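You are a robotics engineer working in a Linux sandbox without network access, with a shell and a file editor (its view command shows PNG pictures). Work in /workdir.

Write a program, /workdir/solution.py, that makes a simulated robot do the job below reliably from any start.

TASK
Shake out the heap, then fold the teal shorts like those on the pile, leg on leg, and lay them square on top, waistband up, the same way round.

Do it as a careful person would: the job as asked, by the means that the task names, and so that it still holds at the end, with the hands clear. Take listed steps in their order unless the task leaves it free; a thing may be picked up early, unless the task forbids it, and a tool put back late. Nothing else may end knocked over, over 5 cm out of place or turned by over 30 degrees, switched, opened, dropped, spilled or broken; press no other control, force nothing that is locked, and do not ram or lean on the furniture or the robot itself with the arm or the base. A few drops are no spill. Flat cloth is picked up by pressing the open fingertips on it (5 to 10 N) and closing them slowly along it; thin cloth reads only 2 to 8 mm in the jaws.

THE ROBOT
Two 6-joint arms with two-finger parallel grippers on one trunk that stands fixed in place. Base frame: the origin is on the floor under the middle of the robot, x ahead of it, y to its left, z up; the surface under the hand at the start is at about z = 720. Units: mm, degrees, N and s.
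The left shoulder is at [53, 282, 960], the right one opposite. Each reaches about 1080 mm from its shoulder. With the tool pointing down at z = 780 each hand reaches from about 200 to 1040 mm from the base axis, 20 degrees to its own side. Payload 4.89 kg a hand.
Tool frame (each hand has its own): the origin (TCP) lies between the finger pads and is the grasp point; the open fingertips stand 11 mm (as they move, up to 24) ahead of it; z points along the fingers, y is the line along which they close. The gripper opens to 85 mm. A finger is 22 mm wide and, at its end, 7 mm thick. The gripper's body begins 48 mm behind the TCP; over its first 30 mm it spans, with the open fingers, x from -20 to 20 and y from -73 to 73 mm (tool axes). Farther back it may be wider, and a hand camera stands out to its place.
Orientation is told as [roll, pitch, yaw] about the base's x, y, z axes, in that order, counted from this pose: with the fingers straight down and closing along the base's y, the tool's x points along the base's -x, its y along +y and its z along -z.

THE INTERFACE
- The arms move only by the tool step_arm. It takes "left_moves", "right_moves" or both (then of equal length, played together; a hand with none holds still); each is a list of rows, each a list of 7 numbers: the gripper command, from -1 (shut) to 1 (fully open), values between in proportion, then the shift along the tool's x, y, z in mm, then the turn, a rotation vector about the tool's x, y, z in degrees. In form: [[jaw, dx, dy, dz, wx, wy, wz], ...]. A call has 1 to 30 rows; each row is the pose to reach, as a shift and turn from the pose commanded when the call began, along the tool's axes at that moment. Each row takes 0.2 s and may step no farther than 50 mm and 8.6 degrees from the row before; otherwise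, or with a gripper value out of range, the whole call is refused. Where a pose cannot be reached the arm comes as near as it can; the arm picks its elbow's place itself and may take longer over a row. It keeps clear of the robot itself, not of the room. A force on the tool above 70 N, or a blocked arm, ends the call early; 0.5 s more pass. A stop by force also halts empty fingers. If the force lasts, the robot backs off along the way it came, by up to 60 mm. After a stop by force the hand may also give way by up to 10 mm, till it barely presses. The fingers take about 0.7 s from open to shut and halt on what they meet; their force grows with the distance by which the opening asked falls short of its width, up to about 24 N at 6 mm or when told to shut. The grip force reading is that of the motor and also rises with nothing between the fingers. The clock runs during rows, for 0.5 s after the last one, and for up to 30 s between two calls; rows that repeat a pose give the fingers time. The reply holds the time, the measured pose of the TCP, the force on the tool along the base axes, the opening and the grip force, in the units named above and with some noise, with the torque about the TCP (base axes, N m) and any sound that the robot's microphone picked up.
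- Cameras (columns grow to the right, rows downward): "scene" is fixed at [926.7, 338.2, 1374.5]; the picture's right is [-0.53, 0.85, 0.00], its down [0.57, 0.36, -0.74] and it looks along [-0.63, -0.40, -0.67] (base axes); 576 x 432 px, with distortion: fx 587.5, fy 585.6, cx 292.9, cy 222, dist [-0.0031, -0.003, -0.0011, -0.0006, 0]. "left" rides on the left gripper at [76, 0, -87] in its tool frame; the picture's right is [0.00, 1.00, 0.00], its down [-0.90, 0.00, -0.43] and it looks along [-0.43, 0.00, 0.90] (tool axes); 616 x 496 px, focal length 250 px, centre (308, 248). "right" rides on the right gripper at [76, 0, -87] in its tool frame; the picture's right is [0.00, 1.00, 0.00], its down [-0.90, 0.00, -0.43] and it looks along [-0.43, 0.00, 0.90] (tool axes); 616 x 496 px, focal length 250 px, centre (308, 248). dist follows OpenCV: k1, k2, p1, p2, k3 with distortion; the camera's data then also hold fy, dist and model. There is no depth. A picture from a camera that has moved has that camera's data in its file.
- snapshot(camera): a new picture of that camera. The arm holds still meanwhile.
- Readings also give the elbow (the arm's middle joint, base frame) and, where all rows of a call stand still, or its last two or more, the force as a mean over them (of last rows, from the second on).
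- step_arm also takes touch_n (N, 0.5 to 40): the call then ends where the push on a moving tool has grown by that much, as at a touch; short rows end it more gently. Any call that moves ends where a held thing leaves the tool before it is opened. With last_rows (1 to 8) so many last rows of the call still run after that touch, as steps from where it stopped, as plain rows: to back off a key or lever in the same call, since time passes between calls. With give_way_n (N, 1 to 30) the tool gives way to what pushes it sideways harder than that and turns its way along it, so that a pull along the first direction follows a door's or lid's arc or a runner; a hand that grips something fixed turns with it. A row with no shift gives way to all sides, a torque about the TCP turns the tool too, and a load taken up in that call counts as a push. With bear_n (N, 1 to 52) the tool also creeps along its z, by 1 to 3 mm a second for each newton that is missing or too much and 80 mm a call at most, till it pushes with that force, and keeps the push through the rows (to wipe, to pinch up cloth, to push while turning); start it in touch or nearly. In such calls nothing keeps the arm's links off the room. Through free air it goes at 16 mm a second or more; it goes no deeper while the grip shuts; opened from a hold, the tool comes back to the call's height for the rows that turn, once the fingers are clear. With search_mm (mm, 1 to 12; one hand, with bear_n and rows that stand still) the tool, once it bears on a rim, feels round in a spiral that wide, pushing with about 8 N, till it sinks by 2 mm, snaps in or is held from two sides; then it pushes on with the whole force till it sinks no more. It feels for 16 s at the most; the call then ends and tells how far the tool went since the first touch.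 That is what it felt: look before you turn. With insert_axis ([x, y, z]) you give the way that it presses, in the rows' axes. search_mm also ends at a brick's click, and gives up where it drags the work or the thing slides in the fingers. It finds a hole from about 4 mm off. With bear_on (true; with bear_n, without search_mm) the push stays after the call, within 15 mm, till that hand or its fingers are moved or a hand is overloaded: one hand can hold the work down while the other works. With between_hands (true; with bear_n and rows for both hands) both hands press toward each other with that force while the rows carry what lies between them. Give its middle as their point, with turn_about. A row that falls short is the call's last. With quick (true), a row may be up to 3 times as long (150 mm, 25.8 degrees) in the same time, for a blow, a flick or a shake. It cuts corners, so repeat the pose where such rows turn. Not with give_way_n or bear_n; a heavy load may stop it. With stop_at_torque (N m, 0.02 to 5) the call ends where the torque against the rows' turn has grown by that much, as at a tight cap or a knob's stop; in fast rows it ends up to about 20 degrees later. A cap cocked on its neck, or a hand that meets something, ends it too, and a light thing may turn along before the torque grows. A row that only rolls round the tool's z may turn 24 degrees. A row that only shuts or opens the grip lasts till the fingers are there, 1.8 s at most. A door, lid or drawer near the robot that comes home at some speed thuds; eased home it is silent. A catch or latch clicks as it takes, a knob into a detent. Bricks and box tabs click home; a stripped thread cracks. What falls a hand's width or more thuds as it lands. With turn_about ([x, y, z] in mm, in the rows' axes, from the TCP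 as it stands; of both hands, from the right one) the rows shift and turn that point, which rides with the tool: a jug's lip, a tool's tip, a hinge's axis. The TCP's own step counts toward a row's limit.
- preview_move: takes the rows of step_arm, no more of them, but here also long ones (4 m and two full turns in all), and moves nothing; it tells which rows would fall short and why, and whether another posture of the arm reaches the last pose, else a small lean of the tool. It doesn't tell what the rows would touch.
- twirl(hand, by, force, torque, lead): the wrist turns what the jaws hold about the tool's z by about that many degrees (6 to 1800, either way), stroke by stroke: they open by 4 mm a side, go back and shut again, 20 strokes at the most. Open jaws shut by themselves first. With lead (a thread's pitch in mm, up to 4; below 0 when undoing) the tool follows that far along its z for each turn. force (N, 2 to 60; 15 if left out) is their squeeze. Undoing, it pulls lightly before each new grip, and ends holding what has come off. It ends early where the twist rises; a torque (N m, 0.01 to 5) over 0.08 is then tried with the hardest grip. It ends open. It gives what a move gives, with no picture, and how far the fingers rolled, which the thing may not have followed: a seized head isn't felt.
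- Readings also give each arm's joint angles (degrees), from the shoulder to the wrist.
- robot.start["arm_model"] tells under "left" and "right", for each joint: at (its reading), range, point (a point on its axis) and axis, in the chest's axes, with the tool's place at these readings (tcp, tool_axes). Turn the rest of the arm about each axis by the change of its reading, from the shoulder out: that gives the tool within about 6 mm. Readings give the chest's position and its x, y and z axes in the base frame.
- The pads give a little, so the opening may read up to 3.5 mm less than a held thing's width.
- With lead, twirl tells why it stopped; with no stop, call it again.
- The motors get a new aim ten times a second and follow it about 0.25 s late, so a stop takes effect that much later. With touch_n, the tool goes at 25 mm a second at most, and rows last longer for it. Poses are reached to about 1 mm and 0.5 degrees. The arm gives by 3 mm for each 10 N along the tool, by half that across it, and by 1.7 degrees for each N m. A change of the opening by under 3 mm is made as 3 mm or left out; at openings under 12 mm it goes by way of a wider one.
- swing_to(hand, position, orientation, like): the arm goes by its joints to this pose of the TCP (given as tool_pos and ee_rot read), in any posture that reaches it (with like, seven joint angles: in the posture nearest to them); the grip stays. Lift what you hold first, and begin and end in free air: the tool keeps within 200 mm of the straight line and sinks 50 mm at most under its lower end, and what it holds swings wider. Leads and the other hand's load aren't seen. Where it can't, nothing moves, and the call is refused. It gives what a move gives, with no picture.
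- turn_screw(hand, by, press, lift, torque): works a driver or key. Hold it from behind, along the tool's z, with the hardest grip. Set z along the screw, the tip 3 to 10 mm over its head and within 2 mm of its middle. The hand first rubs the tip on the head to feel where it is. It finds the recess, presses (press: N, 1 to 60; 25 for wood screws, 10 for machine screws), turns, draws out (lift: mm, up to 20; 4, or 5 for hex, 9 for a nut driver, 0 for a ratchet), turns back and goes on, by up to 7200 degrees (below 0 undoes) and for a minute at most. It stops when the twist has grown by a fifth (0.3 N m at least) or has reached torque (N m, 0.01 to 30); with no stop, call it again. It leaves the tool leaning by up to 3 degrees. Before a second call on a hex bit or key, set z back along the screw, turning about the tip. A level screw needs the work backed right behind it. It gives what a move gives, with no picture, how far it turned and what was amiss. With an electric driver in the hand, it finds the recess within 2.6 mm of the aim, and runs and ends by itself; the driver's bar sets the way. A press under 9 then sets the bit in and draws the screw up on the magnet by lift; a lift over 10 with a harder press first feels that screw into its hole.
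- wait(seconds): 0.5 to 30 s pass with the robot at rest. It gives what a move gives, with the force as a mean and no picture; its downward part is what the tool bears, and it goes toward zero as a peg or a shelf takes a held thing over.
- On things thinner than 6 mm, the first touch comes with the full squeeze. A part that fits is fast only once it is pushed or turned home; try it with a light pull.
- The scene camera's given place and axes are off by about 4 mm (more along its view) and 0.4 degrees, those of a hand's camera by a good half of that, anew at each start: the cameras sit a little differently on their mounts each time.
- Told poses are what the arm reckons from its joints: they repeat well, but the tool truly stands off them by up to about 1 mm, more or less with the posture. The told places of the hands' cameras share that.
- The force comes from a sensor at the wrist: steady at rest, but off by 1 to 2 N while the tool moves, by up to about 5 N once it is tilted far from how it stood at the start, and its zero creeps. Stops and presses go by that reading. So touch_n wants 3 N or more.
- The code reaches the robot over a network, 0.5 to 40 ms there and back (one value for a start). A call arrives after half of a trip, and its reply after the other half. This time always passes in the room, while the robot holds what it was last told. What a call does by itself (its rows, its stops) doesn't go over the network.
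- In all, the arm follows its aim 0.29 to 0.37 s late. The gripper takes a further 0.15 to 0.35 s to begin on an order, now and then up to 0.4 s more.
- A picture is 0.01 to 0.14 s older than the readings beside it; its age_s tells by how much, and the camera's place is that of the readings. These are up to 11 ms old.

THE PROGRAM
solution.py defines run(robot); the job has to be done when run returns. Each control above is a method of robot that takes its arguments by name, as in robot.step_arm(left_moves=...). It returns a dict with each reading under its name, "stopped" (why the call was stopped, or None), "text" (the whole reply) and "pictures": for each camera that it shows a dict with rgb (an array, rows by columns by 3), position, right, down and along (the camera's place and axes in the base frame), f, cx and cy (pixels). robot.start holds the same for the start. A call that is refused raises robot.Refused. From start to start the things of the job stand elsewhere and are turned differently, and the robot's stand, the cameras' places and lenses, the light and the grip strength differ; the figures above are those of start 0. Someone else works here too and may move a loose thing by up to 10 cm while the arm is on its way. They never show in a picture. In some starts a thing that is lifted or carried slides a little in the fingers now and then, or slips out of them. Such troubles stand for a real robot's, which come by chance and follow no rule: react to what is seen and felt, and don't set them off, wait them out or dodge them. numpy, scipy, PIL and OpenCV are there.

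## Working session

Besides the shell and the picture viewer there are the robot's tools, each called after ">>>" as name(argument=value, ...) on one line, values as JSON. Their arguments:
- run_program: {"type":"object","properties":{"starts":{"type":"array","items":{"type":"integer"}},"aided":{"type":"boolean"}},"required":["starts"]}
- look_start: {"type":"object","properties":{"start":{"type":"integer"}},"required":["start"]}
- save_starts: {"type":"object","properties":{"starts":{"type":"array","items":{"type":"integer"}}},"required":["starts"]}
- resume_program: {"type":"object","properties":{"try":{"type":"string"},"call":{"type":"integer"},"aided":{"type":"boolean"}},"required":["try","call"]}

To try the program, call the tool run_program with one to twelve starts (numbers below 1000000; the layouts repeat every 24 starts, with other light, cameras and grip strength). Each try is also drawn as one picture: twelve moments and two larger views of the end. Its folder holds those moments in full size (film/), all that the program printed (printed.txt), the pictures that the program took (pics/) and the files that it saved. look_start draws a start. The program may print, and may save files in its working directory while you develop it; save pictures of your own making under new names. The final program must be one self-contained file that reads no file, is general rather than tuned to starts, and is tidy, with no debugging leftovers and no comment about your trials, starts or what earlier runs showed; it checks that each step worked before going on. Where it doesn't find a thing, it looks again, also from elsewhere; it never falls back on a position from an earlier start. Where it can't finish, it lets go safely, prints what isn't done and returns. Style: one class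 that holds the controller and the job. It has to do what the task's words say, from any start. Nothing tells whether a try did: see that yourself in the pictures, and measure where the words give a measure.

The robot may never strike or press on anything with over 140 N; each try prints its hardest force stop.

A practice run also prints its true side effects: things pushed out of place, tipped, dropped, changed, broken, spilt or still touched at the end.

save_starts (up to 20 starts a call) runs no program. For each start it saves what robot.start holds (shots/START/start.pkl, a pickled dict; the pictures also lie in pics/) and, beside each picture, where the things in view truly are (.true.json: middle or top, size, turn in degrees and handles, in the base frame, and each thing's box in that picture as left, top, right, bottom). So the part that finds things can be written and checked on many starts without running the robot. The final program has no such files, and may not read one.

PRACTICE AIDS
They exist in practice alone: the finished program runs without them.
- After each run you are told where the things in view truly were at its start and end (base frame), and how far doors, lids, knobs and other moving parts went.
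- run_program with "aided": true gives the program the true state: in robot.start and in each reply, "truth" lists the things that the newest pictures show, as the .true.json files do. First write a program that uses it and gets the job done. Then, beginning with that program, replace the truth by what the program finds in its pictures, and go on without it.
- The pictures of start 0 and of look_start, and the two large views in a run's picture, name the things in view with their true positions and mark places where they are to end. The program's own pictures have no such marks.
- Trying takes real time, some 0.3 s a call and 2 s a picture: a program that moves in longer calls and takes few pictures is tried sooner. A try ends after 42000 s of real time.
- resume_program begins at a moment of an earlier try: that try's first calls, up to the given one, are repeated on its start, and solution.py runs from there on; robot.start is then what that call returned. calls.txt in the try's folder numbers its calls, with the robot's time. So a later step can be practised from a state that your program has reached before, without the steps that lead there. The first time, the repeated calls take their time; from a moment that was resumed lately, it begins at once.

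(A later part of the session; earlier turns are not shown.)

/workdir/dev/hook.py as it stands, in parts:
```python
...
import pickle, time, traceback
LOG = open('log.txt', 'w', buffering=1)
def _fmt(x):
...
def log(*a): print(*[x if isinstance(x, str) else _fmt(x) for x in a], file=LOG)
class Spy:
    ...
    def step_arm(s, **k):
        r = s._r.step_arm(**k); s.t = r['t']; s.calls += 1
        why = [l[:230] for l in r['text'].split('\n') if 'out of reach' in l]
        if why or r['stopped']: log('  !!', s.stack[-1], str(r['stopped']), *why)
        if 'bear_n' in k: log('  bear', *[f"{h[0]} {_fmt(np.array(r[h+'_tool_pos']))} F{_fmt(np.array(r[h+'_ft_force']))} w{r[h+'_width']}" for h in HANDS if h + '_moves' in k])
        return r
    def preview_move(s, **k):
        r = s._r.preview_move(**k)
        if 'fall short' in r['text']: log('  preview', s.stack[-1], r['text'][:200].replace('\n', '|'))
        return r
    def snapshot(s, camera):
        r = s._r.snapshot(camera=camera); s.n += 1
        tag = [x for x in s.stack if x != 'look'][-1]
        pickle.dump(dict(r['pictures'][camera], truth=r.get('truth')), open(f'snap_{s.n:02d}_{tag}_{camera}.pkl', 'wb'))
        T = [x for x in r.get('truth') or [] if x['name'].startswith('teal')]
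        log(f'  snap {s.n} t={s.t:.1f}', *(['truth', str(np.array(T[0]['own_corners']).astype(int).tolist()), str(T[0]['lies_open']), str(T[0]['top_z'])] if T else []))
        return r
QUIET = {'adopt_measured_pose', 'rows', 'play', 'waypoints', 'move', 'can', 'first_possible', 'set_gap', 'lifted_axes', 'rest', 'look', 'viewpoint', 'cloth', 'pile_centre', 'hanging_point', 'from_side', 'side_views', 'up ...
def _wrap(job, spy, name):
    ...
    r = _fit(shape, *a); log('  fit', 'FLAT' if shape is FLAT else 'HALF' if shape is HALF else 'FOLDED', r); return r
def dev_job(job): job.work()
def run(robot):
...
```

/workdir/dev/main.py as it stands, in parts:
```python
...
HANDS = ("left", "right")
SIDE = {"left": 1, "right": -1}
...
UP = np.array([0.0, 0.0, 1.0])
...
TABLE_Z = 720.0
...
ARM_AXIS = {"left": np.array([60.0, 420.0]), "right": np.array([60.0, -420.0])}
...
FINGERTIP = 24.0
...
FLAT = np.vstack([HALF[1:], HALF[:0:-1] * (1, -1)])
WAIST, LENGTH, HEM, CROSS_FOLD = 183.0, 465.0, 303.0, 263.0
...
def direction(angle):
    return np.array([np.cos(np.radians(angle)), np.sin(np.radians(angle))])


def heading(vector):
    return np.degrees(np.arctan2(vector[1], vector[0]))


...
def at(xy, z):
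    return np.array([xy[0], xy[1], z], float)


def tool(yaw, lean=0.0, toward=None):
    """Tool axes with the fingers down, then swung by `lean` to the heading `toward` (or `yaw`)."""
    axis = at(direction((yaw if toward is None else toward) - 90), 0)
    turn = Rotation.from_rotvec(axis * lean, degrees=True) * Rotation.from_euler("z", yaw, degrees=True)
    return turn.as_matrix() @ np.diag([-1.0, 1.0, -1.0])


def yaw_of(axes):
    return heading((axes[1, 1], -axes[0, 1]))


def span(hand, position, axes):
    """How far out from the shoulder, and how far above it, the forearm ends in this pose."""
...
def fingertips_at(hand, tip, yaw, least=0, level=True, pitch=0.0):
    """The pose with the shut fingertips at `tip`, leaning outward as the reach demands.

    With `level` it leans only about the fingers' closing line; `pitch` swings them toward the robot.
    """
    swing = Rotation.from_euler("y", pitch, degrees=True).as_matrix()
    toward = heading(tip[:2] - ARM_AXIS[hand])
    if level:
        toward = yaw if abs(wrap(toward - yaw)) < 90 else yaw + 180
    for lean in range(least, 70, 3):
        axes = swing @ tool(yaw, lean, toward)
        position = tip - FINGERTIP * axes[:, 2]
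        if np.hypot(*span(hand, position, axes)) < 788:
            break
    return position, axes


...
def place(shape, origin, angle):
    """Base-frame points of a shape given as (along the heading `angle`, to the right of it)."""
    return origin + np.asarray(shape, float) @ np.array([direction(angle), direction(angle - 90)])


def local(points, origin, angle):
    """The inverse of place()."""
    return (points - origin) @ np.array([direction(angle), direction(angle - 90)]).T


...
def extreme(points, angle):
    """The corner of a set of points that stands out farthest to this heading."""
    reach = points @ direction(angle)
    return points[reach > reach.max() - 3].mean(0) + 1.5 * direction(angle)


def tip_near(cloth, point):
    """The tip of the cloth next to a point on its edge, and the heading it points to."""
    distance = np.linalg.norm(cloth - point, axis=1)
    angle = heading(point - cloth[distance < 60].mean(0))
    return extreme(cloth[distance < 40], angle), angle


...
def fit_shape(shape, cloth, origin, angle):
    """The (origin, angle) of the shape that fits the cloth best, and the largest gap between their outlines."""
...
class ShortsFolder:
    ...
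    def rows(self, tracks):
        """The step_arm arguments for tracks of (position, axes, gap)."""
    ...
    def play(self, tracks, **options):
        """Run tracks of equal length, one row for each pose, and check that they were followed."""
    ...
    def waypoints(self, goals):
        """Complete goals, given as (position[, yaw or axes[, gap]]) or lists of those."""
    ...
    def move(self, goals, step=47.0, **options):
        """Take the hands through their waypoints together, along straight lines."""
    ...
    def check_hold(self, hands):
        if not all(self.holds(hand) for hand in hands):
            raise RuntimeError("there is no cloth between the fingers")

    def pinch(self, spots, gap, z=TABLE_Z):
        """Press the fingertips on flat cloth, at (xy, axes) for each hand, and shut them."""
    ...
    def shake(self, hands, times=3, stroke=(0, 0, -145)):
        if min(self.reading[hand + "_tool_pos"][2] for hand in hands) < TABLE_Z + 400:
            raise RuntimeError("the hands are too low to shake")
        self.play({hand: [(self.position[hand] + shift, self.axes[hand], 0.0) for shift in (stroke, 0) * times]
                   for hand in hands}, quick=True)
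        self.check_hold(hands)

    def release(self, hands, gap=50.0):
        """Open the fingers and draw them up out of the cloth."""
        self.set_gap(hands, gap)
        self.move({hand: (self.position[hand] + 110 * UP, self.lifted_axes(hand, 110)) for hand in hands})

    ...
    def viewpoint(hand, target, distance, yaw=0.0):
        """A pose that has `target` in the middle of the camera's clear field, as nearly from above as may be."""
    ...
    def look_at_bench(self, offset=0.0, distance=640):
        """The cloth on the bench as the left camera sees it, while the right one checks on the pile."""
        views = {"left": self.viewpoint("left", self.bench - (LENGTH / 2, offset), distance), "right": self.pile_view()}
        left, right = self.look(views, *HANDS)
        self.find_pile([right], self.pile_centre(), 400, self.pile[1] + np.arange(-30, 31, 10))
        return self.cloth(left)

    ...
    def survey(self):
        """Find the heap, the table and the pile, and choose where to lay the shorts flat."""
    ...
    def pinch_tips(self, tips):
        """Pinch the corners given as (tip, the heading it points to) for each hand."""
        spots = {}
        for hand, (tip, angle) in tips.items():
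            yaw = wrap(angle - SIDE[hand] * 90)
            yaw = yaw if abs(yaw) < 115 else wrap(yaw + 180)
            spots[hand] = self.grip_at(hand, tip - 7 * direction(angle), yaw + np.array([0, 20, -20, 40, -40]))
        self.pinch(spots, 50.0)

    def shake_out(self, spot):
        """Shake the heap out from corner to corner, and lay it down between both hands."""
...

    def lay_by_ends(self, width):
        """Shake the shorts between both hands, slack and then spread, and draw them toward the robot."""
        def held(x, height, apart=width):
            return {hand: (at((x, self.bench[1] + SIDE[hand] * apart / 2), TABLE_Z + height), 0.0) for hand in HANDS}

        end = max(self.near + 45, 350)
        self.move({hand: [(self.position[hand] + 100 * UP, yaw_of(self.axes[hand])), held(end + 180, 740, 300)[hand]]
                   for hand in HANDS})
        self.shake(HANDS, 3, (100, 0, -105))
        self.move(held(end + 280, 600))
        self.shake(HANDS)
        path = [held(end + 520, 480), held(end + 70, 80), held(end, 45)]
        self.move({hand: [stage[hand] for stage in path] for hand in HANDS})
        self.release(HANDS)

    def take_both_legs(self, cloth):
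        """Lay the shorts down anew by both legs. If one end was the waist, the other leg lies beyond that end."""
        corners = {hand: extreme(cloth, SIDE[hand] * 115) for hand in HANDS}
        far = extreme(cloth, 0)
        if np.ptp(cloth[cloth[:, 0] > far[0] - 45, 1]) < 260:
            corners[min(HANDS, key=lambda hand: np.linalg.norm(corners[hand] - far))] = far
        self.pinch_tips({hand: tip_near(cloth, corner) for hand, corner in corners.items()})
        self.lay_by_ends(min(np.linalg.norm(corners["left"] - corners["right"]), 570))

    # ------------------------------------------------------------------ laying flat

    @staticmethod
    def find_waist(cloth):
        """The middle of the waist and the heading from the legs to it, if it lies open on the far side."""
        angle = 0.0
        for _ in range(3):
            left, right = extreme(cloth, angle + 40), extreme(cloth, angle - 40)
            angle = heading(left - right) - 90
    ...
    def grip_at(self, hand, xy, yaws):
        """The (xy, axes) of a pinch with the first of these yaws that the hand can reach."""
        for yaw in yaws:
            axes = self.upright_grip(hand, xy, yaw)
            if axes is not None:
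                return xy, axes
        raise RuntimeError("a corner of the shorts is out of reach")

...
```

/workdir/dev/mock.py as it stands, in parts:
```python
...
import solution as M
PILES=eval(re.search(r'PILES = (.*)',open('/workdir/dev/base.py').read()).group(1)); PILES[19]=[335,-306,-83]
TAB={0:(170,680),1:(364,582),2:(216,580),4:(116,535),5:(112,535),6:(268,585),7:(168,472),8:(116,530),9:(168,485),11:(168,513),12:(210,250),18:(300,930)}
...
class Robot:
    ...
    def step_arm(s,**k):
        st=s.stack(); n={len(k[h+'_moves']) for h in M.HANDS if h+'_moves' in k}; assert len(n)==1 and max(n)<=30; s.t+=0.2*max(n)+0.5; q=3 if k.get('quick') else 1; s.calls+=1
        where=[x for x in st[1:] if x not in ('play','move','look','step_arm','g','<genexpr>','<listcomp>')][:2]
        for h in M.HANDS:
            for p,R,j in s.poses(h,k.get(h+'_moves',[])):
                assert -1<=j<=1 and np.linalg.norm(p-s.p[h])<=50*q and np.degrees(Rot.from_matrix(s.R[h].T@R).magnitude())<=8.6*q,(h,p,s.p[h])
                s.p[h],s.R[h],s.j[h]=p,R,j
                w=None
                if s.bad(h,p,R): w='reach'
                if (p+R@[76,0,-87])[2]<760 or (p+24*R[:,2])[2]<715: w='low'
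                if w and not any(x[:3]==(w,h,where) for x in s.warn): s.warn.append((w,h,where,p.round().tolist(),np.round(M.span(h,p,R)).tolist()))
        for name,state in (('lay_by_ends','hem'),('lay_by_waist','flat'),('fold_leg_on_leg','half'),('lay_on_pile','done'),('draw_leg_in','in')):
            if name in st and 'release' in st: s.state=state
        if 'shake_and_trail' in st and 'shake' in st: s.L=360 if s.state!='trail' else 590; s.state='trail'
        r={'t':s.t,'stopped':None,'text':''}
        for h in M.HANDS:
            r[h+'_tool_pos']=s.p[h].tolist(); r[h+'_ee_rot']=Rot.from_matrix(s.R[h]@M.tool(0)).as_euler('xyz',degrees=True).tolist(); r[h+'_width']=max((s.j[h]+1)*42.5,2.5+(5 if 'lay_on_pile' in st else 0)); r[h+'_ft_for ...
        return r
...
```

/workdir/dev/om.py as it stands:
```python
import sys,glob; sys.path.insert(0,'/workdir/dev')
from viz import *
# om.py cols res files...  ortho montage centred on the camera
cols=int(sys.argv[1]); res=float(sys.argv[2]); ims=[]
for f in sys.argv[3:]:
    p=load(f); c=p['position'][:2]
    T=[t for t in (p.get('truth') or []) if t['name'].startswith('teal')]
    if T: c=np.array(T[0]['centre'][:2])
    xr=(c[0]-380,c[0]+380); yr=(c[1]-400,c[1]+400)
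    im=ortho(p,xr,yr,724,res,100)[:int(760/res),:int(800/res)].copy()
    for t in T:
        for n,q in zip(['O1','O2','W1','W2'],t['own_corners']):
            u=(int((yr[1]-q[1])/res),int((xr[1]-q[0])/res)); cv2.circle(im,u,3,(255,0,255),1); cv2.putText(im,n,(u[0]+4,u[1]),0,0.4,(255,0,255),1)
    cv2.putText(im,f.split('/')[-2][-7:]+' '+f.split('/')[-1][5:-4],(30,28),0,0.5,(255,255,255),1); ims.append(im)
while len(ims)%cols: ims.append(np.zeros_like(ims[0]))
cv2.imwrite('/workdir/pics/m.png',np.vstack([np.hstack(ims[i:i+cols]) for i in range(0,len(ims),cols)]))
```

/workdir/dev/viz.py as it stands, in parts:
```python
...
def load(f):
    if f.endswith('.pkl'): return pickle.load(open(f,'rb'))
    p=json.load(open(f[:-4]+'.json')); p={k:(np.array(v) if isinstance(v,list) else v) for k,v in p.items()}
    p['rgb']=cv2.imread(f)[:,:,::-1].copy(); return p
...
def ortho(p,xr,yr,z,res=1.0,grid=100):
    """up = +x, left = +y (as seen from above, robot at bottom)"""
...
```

```bash
cd /workdir && python3 - <<'P'
import re,glob
for d in sorted(glob.glob('runs/018_*')):
    out=[]; snap=None
    for l in open(d+'/log.txt'):
        m=re.match(r'  snap (\d+) ',l)
        if m: snap=int(m.group(1))
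        if re.search(r' shake_out \(',l): out.append('SO')
        if ' take_both_legs (' in l: out.append('B')
        if ' lay_by_waist (' in l: out.append('W')
        m=re.match(r'  fit FLAT .*, ([\d.]+)\)',l)
        if m: out.append(f'[{snap-1}:{m.group(1)}]')
        if 'find_waist' in l and '-> None' in l: out.append(f'({snap-1})')
        if ' draw_leg_in ' in l: out.append('IN')
        if ' let_go ' in l: out.append('|\n     ')
    print(d[-7:],' '.join(out))
P
grep -h "preview" runs/018_start2/log.txt runs/018_start12/log.txt | cut -c1-240 | sort | uniq -c | sort -rn | head -12
```

```text
_start0 |
      |
      SO [13:155] W [15:39] W [17:35] W (19) B [21:124] W [23:33] W [25:34] W |
     
start12 SO [8:156] W [10:23] IN |
      SO (17) B [19:143] W [21:59] W [23:81] W [25:70] W [27:80] W [29:60] W |
      SO [34:167] W [36:40] W [38:26] IN |
     
start18 SO (8) B [10:142] W [12:96] |
      SO [17:154] W [19:36] |
      SO [24:142] W (26) B [28:120] W [30:86] |
     
_start2 SO (8) B (10) B (12) B (14) B (16) B (18) B (20) B |
      SO [25:130] W [27:18] IN |
      SO [36:145] W [38:19] IN |
     
start22 |
      |
      SO [16:140] W [18:48] W [20:43] W [22:45] W [24:46] W [26:95] W [28:86] W |
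     
_start4 SO (8) B (10) B [12:164] W [14:83] W [16:79] W [18:79] W [20:74] W |
      SO [25:155] |
      SO (30) B (32) B (34) B [36:124] W [38:89] W [40:83] W [42:69] W |
     
_start6 SO (8) B (10) B (12) B (14) B (16) B (18) B (20) B |
      SO (25) B [27:140] W [29:96] W [31:107] W [33:111] W [35:112] W [37:121] W |
      |
     
_start7 SO (8) B (10) B [12:166] W (14) B [16:124] W [18:112] W [20:118] W |
      SO [25:147] W [27:78] W [29:78] W [31:79] W [33:68] W [35:60] W [37:58] W |
      SO [42:130] W [44:58] W [46:56] W [48:72] W [50:78] W [52:77] W [54:78] W |
     
      2   preview plan_fold left hand would fall short: row 8, 9, 10, 11 (row 8: the arm would meet the other arm; short by 70.0 mm and 0.0 degrees; no clear posture reaches the last pose from here; it does with the tool turned 
      1   preview plan_fold right hand would fall short: row 2 (row 2: the arm would meet the other arm; short by 144.0 mm and 0.0 degrees; another posture of the arm reaches the last pose)
      1   preview plan_fold left hand would fall short: row 9 (row 9: the arm would meet the other arm; short by 50.0 mm and 0.0 degrees; another posture of the arm reaches the last pose)|right hand would fall short: row 2, 5, 6
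      1   preview plan_fold left hand would fall short: row 8, 9, 10, 11, 12 (row 8: the arm would meet the other arm; short by 9.0 mm and 0.0 degrees; no clear posture reaches the last pose from here; it does with the tool turn
      1   preview plan_fold left hand would fall short: row 8, 9, 10, 11, 12 (row 8: the arm would meet the other arm; short by 84.0 mm and 0.0 degrees; another posture of the arm reaches the last pose)|right hand would fall sho
      1   preview plan_fold left hand would fall short: row 8, 9, 10, 11, 12 (row 8: the arm would meet the other arm; short by 35.0 mm and 0.0 degrees; no clear posture reaches the last pose from here; it does with the tool tur
      1   preview plan_fold left hand would fall short: row 8, 9, 10, 11, 12 (row 8: the arm would meet the other arm; short by 27.0 mm and 0.0 degrees; no clear posture reaches the last pose from here; it does with the tool tur
      1   preview plan_fold left hand would fall short: row 8, 9, 10, 11, 12 (row 8: the arm would meet the other arm; short by 14.0 mm and 0.0 degrees; no clear posture reaches the last pose from here; it does with the tool tur
      1   preview plan_fold left hand would fall short: row 8, 9, 10, 11 (row 8: the arm would meet the other arm; short by 82.0 mm and 0.0 degrees; another posture of the arm reaches the last pose)|right hand would fall short: 
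      1   preview plan_fold left hand would fall short: row 8, 9, 10 (row 8: the arm would meet the other arm; short by 72.0 mm and 0.0 degrees; no clear posture reaches the last pose from here; it does with the tool turned by [
      1   preview plan_fold left hand would fall short: row 8, 9, 10 (row 8: the arm would meet the other arm; short by 34.0 mm and 0.0 degrees; no clear posture reaches the last pose from here; it does with the tool turned by [
      1   preview plan_fold left hand would fall short: row 8 (row 8: the arm would meet the other arm; short by 21.0 mm and 0.0 degrees; another posture of the arm reaches the last pose)|right hand would fall short: row 5, 6, 7
```

```bash
cd /workdir && f() { s=$1; shift; for n in "$@"; do ls runs/018_start$s/snap_${n}_*; done; }; python3 dev/om.py 6 2.7 $(f 4 12 14 16 18 20 38; f 7 25 27 29 33 37 44; f 6 27 29 31 37; f 0 13 15; f 22 16 18 24 26; f 12 21 23)
```

```text
(no output)
```

View /workdir/pics/m.png

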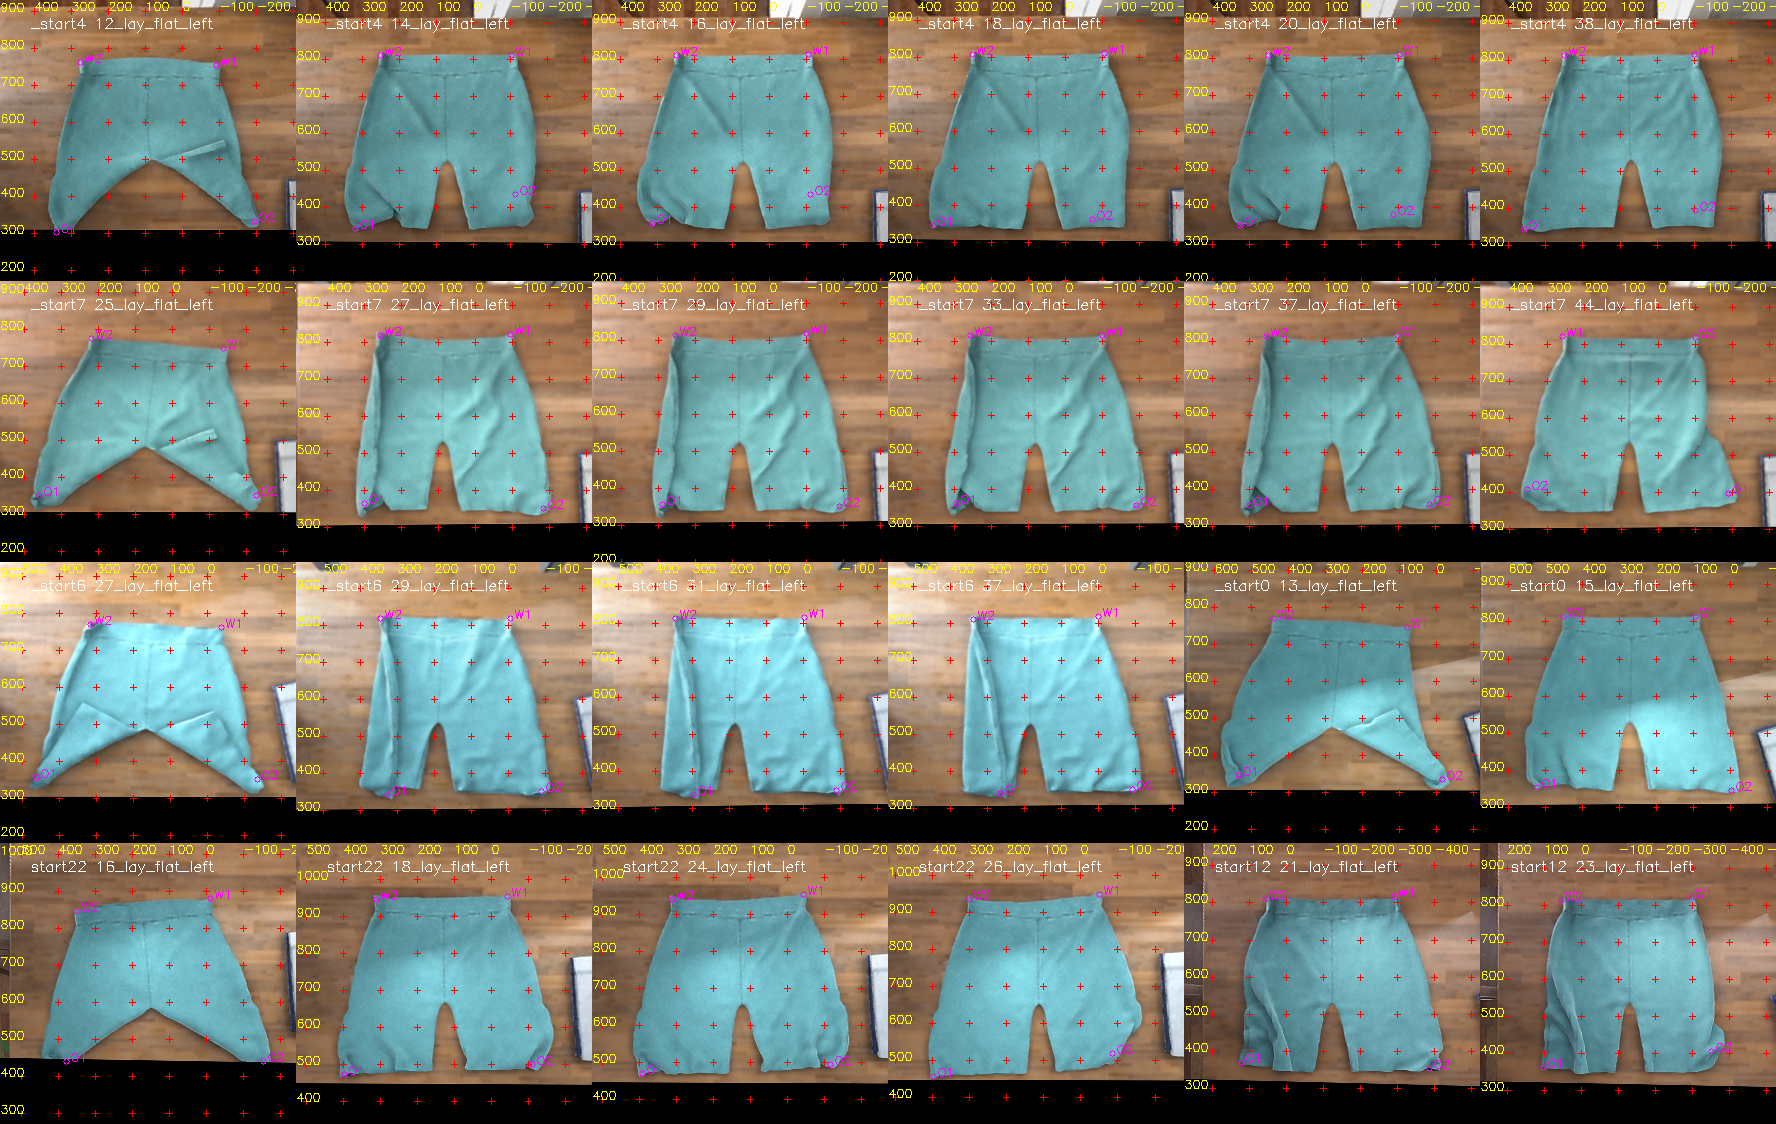

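```bash
cd /workdir && f() { s=$1; shift; for n in "$@"; do ls runs/018_start$s/snap_${n}_*; done; }; python3 dev/om.py 6 2.9 $(f 2 08 10 12 14 20; f 18 08; f 6 08 10 12 20 25; f 12 17; f 4 08 10 30 32 34; f 7 08); grep -E "left the tool|no cloth|out of reach|fell short" runs/018_*/log.txt | grep -v "preview\|shake_out R\|lay_flat R\|take_both_legs R\|!!" | cut -c10-150
```

```text
start0/log.txt:40.7-45.3 pinch_tips RAISED there is no cloth between the fingers
start0/log.txt:68.1-71.3 shake_and_trail RAISED stopped in row 13 (left hand): the held thing left the tool; the commanded pose is now the me
start18/log.txt:149.2-149.2 lay_by_waist RAISED a corner of the shorts is out of reach
start18/log.txt:281.8-281.8 lay_by_waist RAISED a corner of the shorts is out of reach
start18/log.txt:473.1-473.1 lay_by_waist RAISED a corner of the shorts is out of reach
start22/log.txt:100.1-101.4 shake RAISED stopped in row 4 (right hand): the held thing left the tool; the commanded pose is now the measured 
start22/log.txt:95.9-101.4 lay_by_ends RAISED stopped in row 4 (right hand): the held thing left the tool; the commanded pose is now the meas
start22/log.txt:146.4-151.7 pinch_tips RAISED there is no cloth between the fingers
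start4/log.txt:391.2-397.2 lay_by_waist RAISED stopped in row 3 (left hand): the held thing left the tool; the commanded pose is now the meas
start6/log.txt:732.7-737.6 pinch_tips RAISED there is no cloth between the fingers
```

View /workdir/pics/m.png

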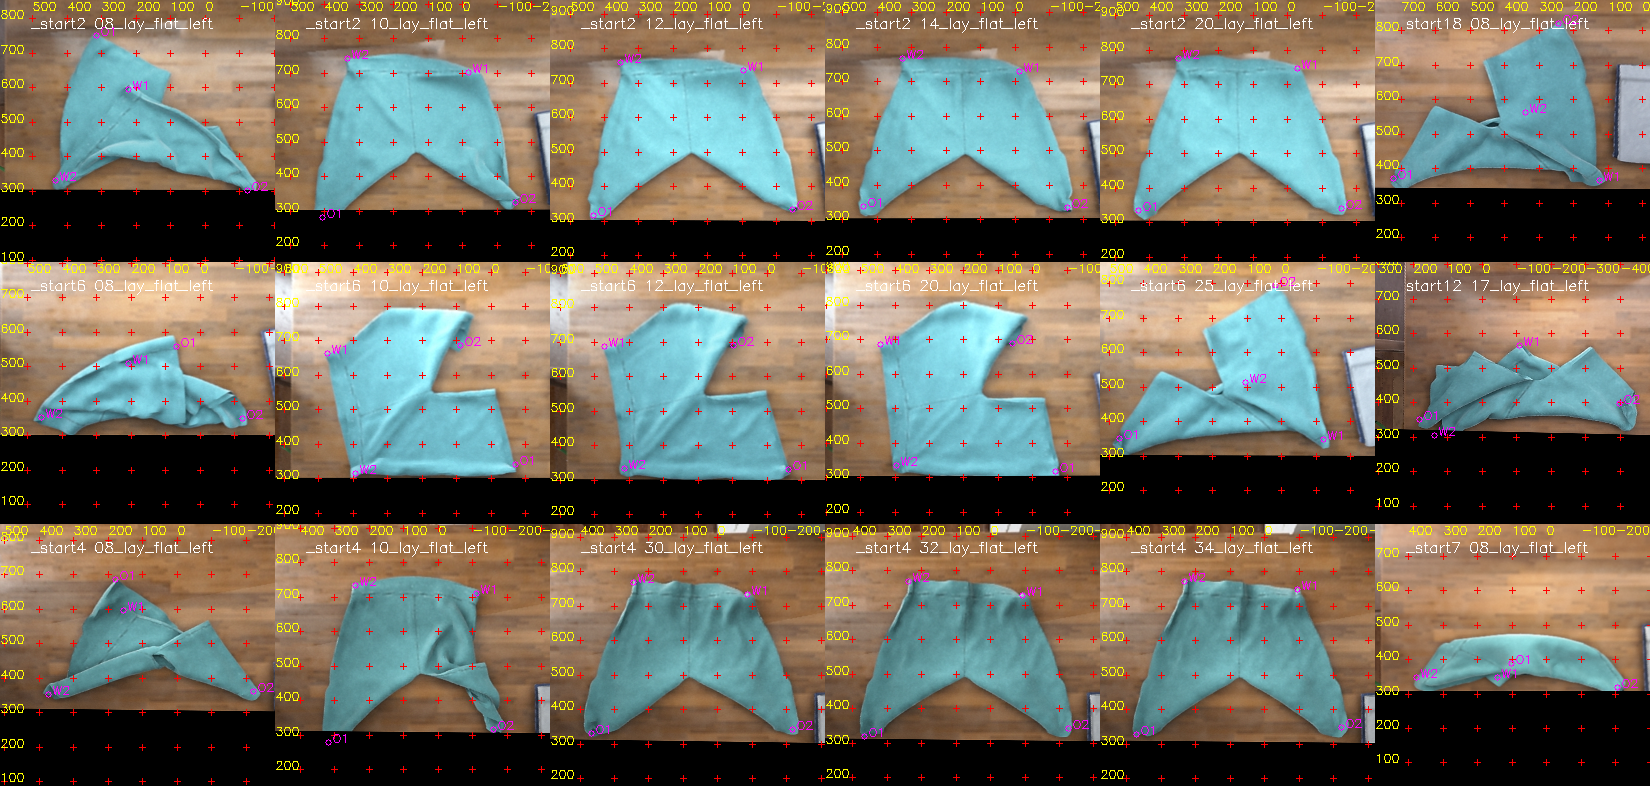

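```bash
cd /workdir && grep -E "snap (10|12|14) " runs/018_start2/log.txt; grep -E "snap (30|32|34|36) " runs/018_start4/log.txt; grep -B7 -m1 "pinch_tips RAISED" runs/018_start0/log.txt | cut -c1-170; grep -B6 -m1 "pinch_tips RAISED" runs/018_start22/log.txt | cut -c1-170;  grep -B7 -m1 "shake_and_trail RAISED" runs/018_start0/log.txt | cut -c1-150; grep -B9 -m1 " shake RAISED" runs/018_start22/log.txt | cut -c1-150; cat > dev/zoom.py <<'P'
import sys; sys.path.insert(0,'/workdir/dev')
from viz import *
# zoom.py cols half res  file:x:y ...
cols=int(sys.argv[1]); H=float(sys.argv[2]); res=float(sys.argv[3]); ims=[]
import glob
for a in sys.argv[4:]:
    f,x,y=a.split(':'); f=glob.glob(f)[0]; p=load(f); x=float(x); y=float(y); n=int(2*H/res)
    im=ortho(p,(x-H,x+H),(y-H,y+H),726,res,100)[:n,:n].copy()
    for t in [t for t in (p.get('truth') or []) if t['name'].startswith('teal')]:
        for k,q in zip(['O1','O2','W1','W2'],t['own_corners']):
            u=(int((y+H-q[1])/res),int((x+H-q[0])/res)); cv2.circle(im,u,3,(255,0,255),1); cv2.putText(im,k,(u[0]+4,u[1]),0,0.4,(255,0,255),1)
    cv2.putText(im,f.split('/')[-2][-7:]+' '+f.split('/')[-1][5:7],(30,28),0,0.5,(255,255,255),1); ims.append(im)
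while len(ims)%cols: ims.append(np.zeros_like(ims[0]))
cv2.imwrite('/workdir/pics/m.png',np.vstack([np.hstack(ims[i:i+cols]) for i in range(0,len(ims),cols)]))
P
python3 dev/zoom.py 4 130 0.8 "runs/018_start2/snap_10_*:700:60" "runs/018_start2/snap_14_*:700:60" "runs/018_start4/snap_30_*:700:-10" "runs/018_start4/snap_34_*:700:-10"
```

```text
  snap 10 t=131.4 truth [[280, 406, 733], [326, -152, 724], [702, -18, 721], [742, 335, 729]] 0.72 767.0
  snap 12 t=162.4 truth [[317, 431, 729], [334, -144, 729], [737, -4, 721], [760, 353, 731]] 0.71 768.0
  snap 14 t=191.8 truth [[339, 440, 733], [335, -151, 744], [729, -13, 721], [767, 327, 731]] 0.72 768.0
  snap 30 t=493.0 truth [[330, 368, 746], [343, -215, 731], [734, -87, 723], [768, 245, 731]] 0.72 766.0
  snap 32 t=520.2 truth [[320, 366, 735], [342, -225, 725], [729, -92, 723], [770, 238, 735]] 0.7 767.0
  snap 34 t=549.8 truth [[328, 372, 734], [349, -222, 731], [749, -94, 728], [773, 234, 733]] 0.71 762.0
  snap 36 t=579.8 truth [[329, 365, 730], [328, -222, 725], [765, -105, 736], [764, 241, 737]] 0.76 753.0
  snap 5 t=8.7 truth [[582, 199, 721], [483, 148, 721], [512, 36, 725], [648, 69, 723]] 0.18 837.0
5.2-18.6 pick_up (left, [580, 145]) -> None w (4.80, 85)
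22.4-26.4 shake ((left), 4) -> None w (4.80, 85)
18.6-32.5 shake_and_trail (left) -> None
  snap 6 t=35.0 truth [[584, 325, 722], [567, 504, 761], [586, 465, 747], [723, 334, 750]] 0.23 927.0
32.5-35.0 far_tip (left) -> ([595, 299], -92)
  bear l [596, 307, 748] F[1, 2, 7] w0.0
40.7-45.3 pinch_tips RAISED there is no cloth between the fingers
113.7-124.6 pick_up (left, [716, 137]) -> None w (8.80, 85)
128.6-132.1 shake ((left), 4) -> None w (8.50, 85)
124.6-137.7 shake_and_trail (left) -> None
  snap 11 t=140.7 truth [[862, 58, 721], [791, 402, 872], [874, 326, 723], [926, -11, 721]] 0.39 937.0
137.7-140.7 far_tip (left) -> ([903, -50], -71)
  bear l [895, -45, 751] F[0, 2, 8] w0.0
146.4-151.7 pinch_tips RAISED there is no cloth between the fingers
5.2-45.3 shake_out RAISED there is no cloth between the fingers
5.2-45.3 lay_flat RAISED there is no cloth between the fingers
45.3-53.5 let_go () -> None
  snap 7 t=56.4 truth [[581, 311, 722], [565, 503, 756], [589, 461, 745], [728, 330, 748]] 0.3 798.0
  snap 8 t=58.4 truth [[581, 311, 722], [565, 503, 756], [589, 461, 745], [728, 330, 748]] 0.3 798.0
53.5-68.1 pick_up (left, [582, 269]) -> None w (1.10, 85)
  !! shake_and_trail stopped in row 13 (left hand): the held thing left the tool; the commanded pose is now the measured one
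68.1-71.3 shake_and_trail RAISED stopped in row 13 (left hand): the held thing left the tool; the commanded pose is now the measured one
  bear l [779, -77, 751] F[2, 1, 11] w6.1
68.9-74.3 pinch_tips ({left:([777, -84], -103)}) -> None
79.4-82.8 shake ((left), 4) -> None w (3.70, 85)
74.3-88.4 shake_and_trail (left) -> None
  snap 8 t=91.2 truth [[785, -86, 722], [736, 404, 812], [870, 276, 727], [897, -67, 721]] 0.33 896.0
88.4-91.2 far_tip (left) -> ([793, -97], -96)
  bear r [794, -90, 746] F[1, 2, 7] w0.7
91.2-95.9 pinch_tips ({right:([793, -97], -96)}) -> None
  !! shake stopped in row 4 (right hand): the held thing left the tool; the commanded pose is now the measured one
100.1-101.4 shake RAISED stopped in row 4 (right hand): the held thing left the tool; the commanded pose is now the measured one
```

View /workdir/pics/m.png

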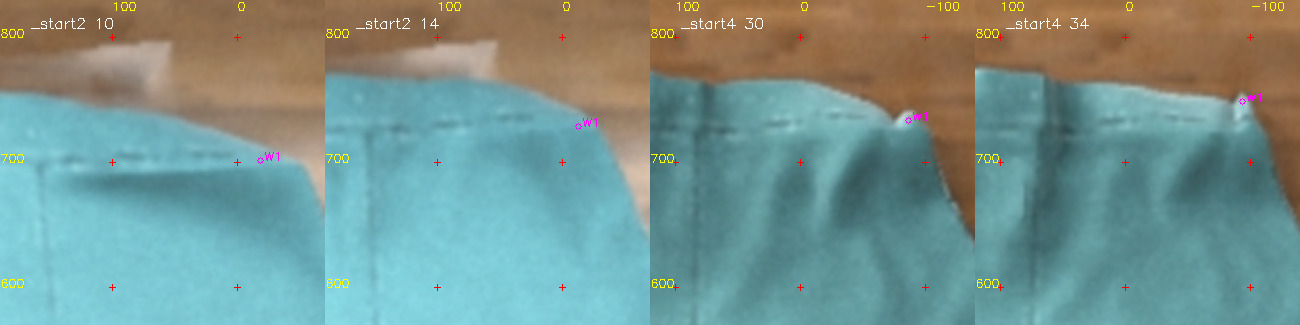

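```bash
cd /workdir && python3 - <<'P'
s=open('dev/main.py').read()
a=s.index('    def lay_by_ends('); b=s.index('    def take_both_legs(')
s=s[:a]+'''    def between_hands(self, back, apart, height):
        """Goals for both hands, `back` from the bench's waist line and to either side of its middle."""
        return {hand: (at(self.bench + (-back, SIDE[hand] * apart / 2), TABLE_Z + height), 0.0) for hand in HANDS}

    def carry(self, stages, **options):
        goals = [self.between_hands(*stage) for stage in stages]
        self.move({hand: [goal[hand] for goal in goals] for hand in HANDS}, **options)

    def lay_by_ends(self, width):
        """Shake the shorts between both hands and draw them toward the robot, waist last."""
        self.move({hand: (self.position[hand] + 100 * UP, yaw_of(self.axes[hand])) for hand in HANDS})
        self.carry([(230, width - 120, 660)])
        self.shake(HANDS)
        ahead = min(200, 960 - self.bench[0])
        self.carry([(60, width, 560), (-ahead, width, 470), (380 - ahead, width, 110), (420, width, 70)])
        self.open_legs(width)

    def open_legs(self, width):
        """Raise both legs until their hems swing free, and lay them down outward."""
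        self.carry([(385, width * 0.7, 205), (355, 140, 280)])
        self.play({hand: [(self.position[hand] + (0, SIDE[hand] * out, -out / 4), self.axes[hand], 0.0)
                          for out in (100, 0) * 2] for hand in HANDS}, quick=True)
        self.carry([(395, width * 0.5, 215), (430, width * 0.85, 110), (450, width, 44)], step=35)
        self.check_hold(HANDS)
        self.release(HANDS)

'''+s[b:]
s=s.replace('self.viewpoint("left", self.bench - (LENGTH / 2, offset), distance)','self.viewpoint("left", self.bench - (LENGTH / 2 + 50, offset), distance)')
s=s.replace("tip - 7 * direction(angle)","tip - 10 * direction(angle)")
open('dev/main.py','w').write(s)
h=open('dev/hook.py').read()
h=h.replace("'measure_table'}","'measure_table', 'between_hands', 'carry', 'find_pile'}")
h=h.replace("        r = s._r.step_arm(**k); s.t","        if s.t - s._r.start['t'] > CAP: raise SystemError('time cap')\n        r = s._r.step_arm(**k); s.t")
h=h.replace("LOG = open(","CAP = 230\nLOG = open(")
h=h.replace("def dev_job(job)","""def restore(job, st):
    job.near, job.far, job.left_edge = st['near'], st['far'], st['left_edge']; job.pile = (np.array(st['pile'][0]), st['pile'][1]); job.bench = np.array(st['bench'])
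def dev_job(job)""")
open('dev/hook.py','w').write(h)
P
cat > dev/x1.py <<'P'
def dev_job(job):
    restore(job, {'near': 225.0, 'far': 1003.0, 'left_edge': 580.7, 'pile': ([317.1, -247.8], 8.0), 'bench': [815.0, 145.2]})
    # previews: left hand at the waist corner, right hand near the hem corner
    for bx in (815, 960):
        for by in (60, 150, 270):
            for least in (0, 24):
                row = []
                for skew, lr in ((0, 0), (45, 0), (45, 30), (45, 45)):
                    best = None
                    for v, z in ((295, 18), (255, 95), (200, 135), (147, 152), (75, 168), (0, 173), (-100, 160)):
                        L = fingertips_at('left', np.array([bx - 25, by + 175, 738.]), 0, least)
                        R = fingertips_at('right', np.array([bx - 440, by + v, 720. + z]), skew * v / 295, lr * max(v, 0) // 295)
                        r = job.robot._r.preview_move(**job.rows(job.waypoints({'left': [L], 'right': [R]})))
                        if 'fall short' not in r['text']: best = v; break
                    row.append(best)
                log('scan', bx, by, least, str(row))
    cloth = job.look_at_bench()
    job.bench[0] = 752; job.bench[1] = 135
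    job.pinch_tips({h: tip_near(cloth, extreme(cloth, SIDE[h] * 135)) for h in HANDS})
    job.open_legs(566)
    job.bench[0] = 815; job.bench[1] = 145
    cloth = job.look_at_bench(); fit_shape(FLAT, cloth, np.array([752, 135]), 0)
    job.pinch_tips({h: tip_near(cloth, extreme(cloth, SIDE[h] * 135)) for h in HANDS})
    job.lay_by_ends(566)
    cloth = job.look_at_bench(); fit_shape(FLAT, cloth, job.bench, 0)
P
cat dev/main.py dev/hook.py dev/x1.py > solution.py; python3 -c "import ast;ast.parse(open('solution.py').read())"
```

```text
(no output)
```

>>> resume_program(try="017_start2", call=36, aided=true)

```text
start 2: the program ran to its end; ended at 146 s after 157 calls; force stops 0; side effects: none; picture: runs/019_start2/film.png
truly, at the start (base frame, mm): teal shorts middle [632.0, 52.0, 752.0], its own corners (two of the hem, then the upper outer ends) [[652.0, 97.0, 721.0], [541.0, 110.0, 721.0], [502.0, 1.0, 725.0], [633.0, -48.0, 723.0]], the middle of its top edge [550.0, 43.0, 721.0], 18% lying open; folded grey shorts middle [473.0, -381.0, 744.0], turned -81.0 degrees; folded blue shorts middle [464.0, -381.0, 728.0], turned -82.0 degrees
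truly, at the end (base frame, mm): teal shorts middle [560.0, 137.0, 725.0], its own corners (two of the hem, then the upper outer ends) [[363.0, 452.0, 741.0], [384.0, -158.0, 748.0], [755.0, -81.0, 728.0], [804.0, 290.0, 737.0]], the middle of its top edge [786.0, 109.0, 722.0], 81% lying open; folded grey shorts middle [473.0, -381.0, 744.0], turned -81.0 degrees; folded blue shorts middle [464.0, -381.0, 728.0], turned -82.0 degrees
```

```bash
cd /workdir && d=$(ls -d runs/* | tail -1); grep -v "find_pile\|snap [246]" $d/log.txt | cut -c1-200; python3 dev/om.py 3 1.6 $d/snap_*left*
```

```text
scan 815 60 0 [295, 295, 295, 295]
scan 815 60 24 [295, 295, 295, 295]
scan 815 150 0 [295, 295, 295, 295]
scan 815 150 24 [295, 295, 295, 295]
scan 815 270 0 [-100, 255, 147, -100]
scan 815 270 24 [-100, -100, 200, -100]
scan 960 60 0 [75, 75, 75, 295]
scan 960 60 24 [75, 295, 295, 295]
scan 960 150 0 [255, 0, 0, 295]
scan 960 150 24 [147, 295, 295, 295]
scan 960 270 0 [-100, 255, 255, 255]
scan 960 270 24 [75, 255, 255, 255]
  snap 1 t=93.3 truth [[320, 459, 730], [353, -175, 745], [745, -47, 728], [761, 308, 735]] 0.76 754.0
  bear l [326, 468, 748] F[0, -1, 8] w2.5 r [338, -175, 747] F[2, 1, 6] w2.5
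93.3-100.0 pinch_tips ({left:([317, 473], 126), right:([334, -184], -121)}) -> None
100.0-109.6 open_legs (566) -> None
  snap 3 t=112.9 truth [[293, 449, 743], [305, -160, 742], [698, -68, 728], [733, 300, 736]] 0.81 753.0
  fit FLAT ([734, 141], -1.49, 102)
  bear l [294, 452, 748] F[1, 0, 4] w2.8 r [280, -150, 748] F[1, -1, 7] w2.5
112.9-119.1 pinch_tips ({left:([284, 456], 123), right:([273, -157], -134)}) -> None
123.8-126.8 shake ((left, right)) -> None w (2.80, 2.50)
132.8-142.2 open_legs (566) -> None
119.1-142.2 lay_by_ends (566) -> None
  snap 5 t=145.5 truth [[363, 452, 741], [384, -158, 748], [755, -81, 728], [804, 290, 737]] 0.81 755.0
  fit FLAT ([783, 113], -6.40, 115)
```

View /workdir/pics/m.png

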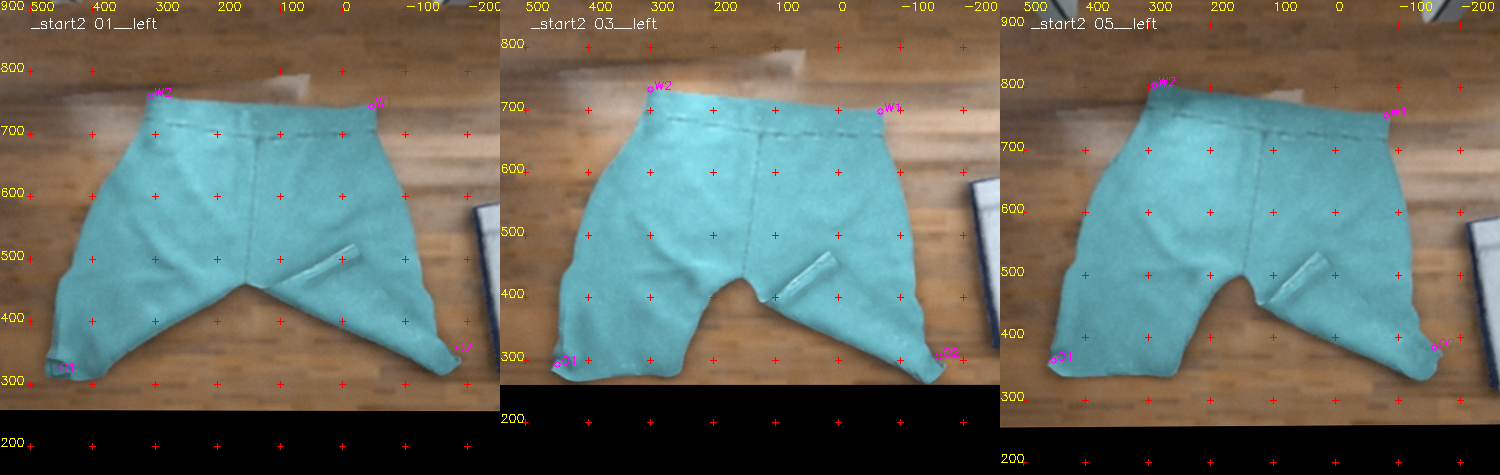

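```bash
cd /workdir && python3 - <<'P'
s=open('dev/main.py').read()
a=s.index('    def between_hands('); b=s.index('    # ------------------------------------------------------------------ laying flat')
s=s[:a]+'''    def carry(self, stages, yaw=0.0, step=47.0):
        """Move both hands through stages of (way back from the bench's waist line, way apart, fingertip height)."""
        self.move({hand: [fingertips_at(hand, at(self.bench + (-back, SIDE[hand] * apart / 2), TABLE_Z + height),
                                        -SIDE[hand] * yaw, level=False) for back, apart, height in stages]
                   for hand in HANDS}, step=step)
        self.check_hold(HANDS)

    def lay_by_ends(self, width):
        """Shake the shorts between both hands and draw them toward the robot, waist last."""
        self.move({hand: (self.position[hand] + 100 * UP, yaw_of(self.axes[hand])) for hand in HANDS})
        self.carry([(230, width - 120, 620)])
        self.shake(HANDS)
        ahead = min(170, 950 - self.bench[0])
        self.carry([(60, width, 530), (-ahead, width, 450), (360 - ahead, width, 80), (455, width, 22)])
        self.release(HANDS)

    @staticmethod
    def legs_apart(cloth):
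        """Whether the shorts lie with both legs toward the robot, the crotch between them."""
        left, right = extreme(cloth, 130), extreme(cloth, -130)
        up, across = local(cloth, (left + right) / 2, heading(left - right) - 90).T
        seam = up[abs(across) < 30]
        return len(seam) > 0 and seam.min() > 80 and np.ptp(seam) > 220

    def take_both_legs(self, cloth):
        """Lay the shorts down anew by both legs. If one end was the waist, the other leg lies beyond that end."""
        corners = {hand: extreme(cloth, SIDE[hand] * 120) for hand in HANDS}
        if not self.legs_apart(cloth):
            far = extreme(cloth, 0)
            corners[min(HANDS, key=lambda hand: np.linalg.norm(corners[hand] - far))] = far
        self.pinch_tips({hand: tip_near(cloth, corner) for hand, corner in corners.items()})
        self.lay_by_ends(min(np.linalg.norm(corners["left"] - corners["right"]), 570))

'''+s[b:]
s=s.replace('''    for lean in range(least, 70, 3):
        axes = swing @ tool(yaw, lean, toward)
        position = tip - FINGERTIP * axes[:, 2]
        if np.hypot(*span(hand, position, axes)) < 788:
            break
''','''    inward = not level and not pitch and np.linalg.norm(tip[:2] - ARM_AXIS[hand]) < 350
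    for lean in range(least, 70, 3):
        axes = swing @ tool(yaw, -lean if inward else lean, toward)
        position = tip - FINGERTIP * axes[:, 2]
        out, up = span(hand, position, axes)
        if np.hypot(out, up) < 788 and (out > 180 or not inward):
            break
''')
open('dev/main.py','w').write(s)
P
cat > dev/x2.py <<'P'
CAP = 235
def waist_variant(job, angle, corners, top, low):
    if top: job.pinch({h: job.grip_at(h, place([(-9, SIDE[h] * 17)], corners[h], angle)[0], angle - SIDE[h] * np.array([90, 70, 50])) for h in HANDS}, 50.0)
    else: job.pinch({h: job.grip_at(h, place([(-20, SIDE[h] * 8)], corners[h], angle)[0], angle - SIDE[h] * np.array([0, 20, 40])) for h in HANDS}, 55.0)
    yaw = 90 if top else 0; w = np.linalg.norm(corners['left'] - corners['right']) - (36 if top else 40)
    back = min(560, job.bench[0] - 270); ahead = min(110, 930 - job.bench[0])
    if low:
        job.carry([(130, w, 200), (300, w, 370), (440, w, 410), (back, w, 400), (back, w, 400), (back, w, 400)], yaw, 35)
    else:
        job.carry([(120, w, 200), (300, w, 590)], yaw); job.shake(HANDS, 2); job.carry([(back, w, 480)], yaw, 35)
    job.carry([(back - 40, w, 400), (back - 370, w, 90), (-ahead, w, 20)], yaw, 40)
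    job.release(HANDS)
def dev_job(job):
    spot = job.survey(); job.shake_out(spot); k = {1: 0, 2: 1, 4: 2, 5: 3, 6: 0, 7: 1, 8: 2, 9: 3, 11: 0, 14: 1, 15: 2, 16: 3}
    import os; k = int(round(job.robot.start['left_tool_pos'][0] + job.robot.start['right_tool_pos'][1])) % 4; n = 0; was = False
    while n < 2:
        cloth = job.look_at_bench(); waist = job.find_waist(cloth)
        if was or waist is None:
            if was: fit_shape(FLAT, cloth, job.bench + (100, 0), 0); n += 1
            if n < 2: job.take_both_legs(cloth)
            was = False
        else:
            v = (k + 3 * n) % 4 if k in (0, 2) else (k + n) % 4; log('VARIANT', 'top' if v & 1 else 'side', 'low' if v & 2 else 'shake')
            waist_variant(job, *waist[1:], v & 1, v & 2); was = True
P
cat dev/main.py dev/hook.py dev/x2.py > solution.py; sed -i "s/('lay_by_waist','flat'),/('lay_by_waist','flat'),('waist_variant','flat'),/" dev/mock.py; for n in 1 2 4 5 6 7 8 9 11 14 15 16; do python3 dev/mock.py $n 2>&1 | cut -c1-250; grep VARIANT /tmp/mock/log.txt | tr '\n' ' '; done
```

```text
1 flat 128 53 [896. 110.]
VARIANT top shake VARIANT side low 2 flat 130 53 [815. 145.]
VARIANT top shake VARIANT side low 4 flat 132 53 [815.  80.]
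VARIANT side shake VARIANT top low 5 flat 131 53 [815. 110.]
VARIANT top low VARIANT side shake 6 flat 130 53 [815. 173.]
VARIANT side shake VARIANT top low 7 flat 130 53 [815.  79.]
VARIANT top low VARIANT side shake 8 flat 132 53 [815. 102.]
VARIANT side shake VARIANT top low 9 flat 130 53 [815. 106.]
VARIANT side low VARIANT top shake 11 flat 129 53 [815. 148.]
VARIANT top shake VARIANT side low 14 flat 130 53 [815. 197.]
VARIANT side low VARIANT top shake 15 flat 130 53 [815. 114.]
VARIANT top low VARIANT side shake 16 flat 131 53 [815. 151.]
VARIANT top shake VARIANT side low 
```

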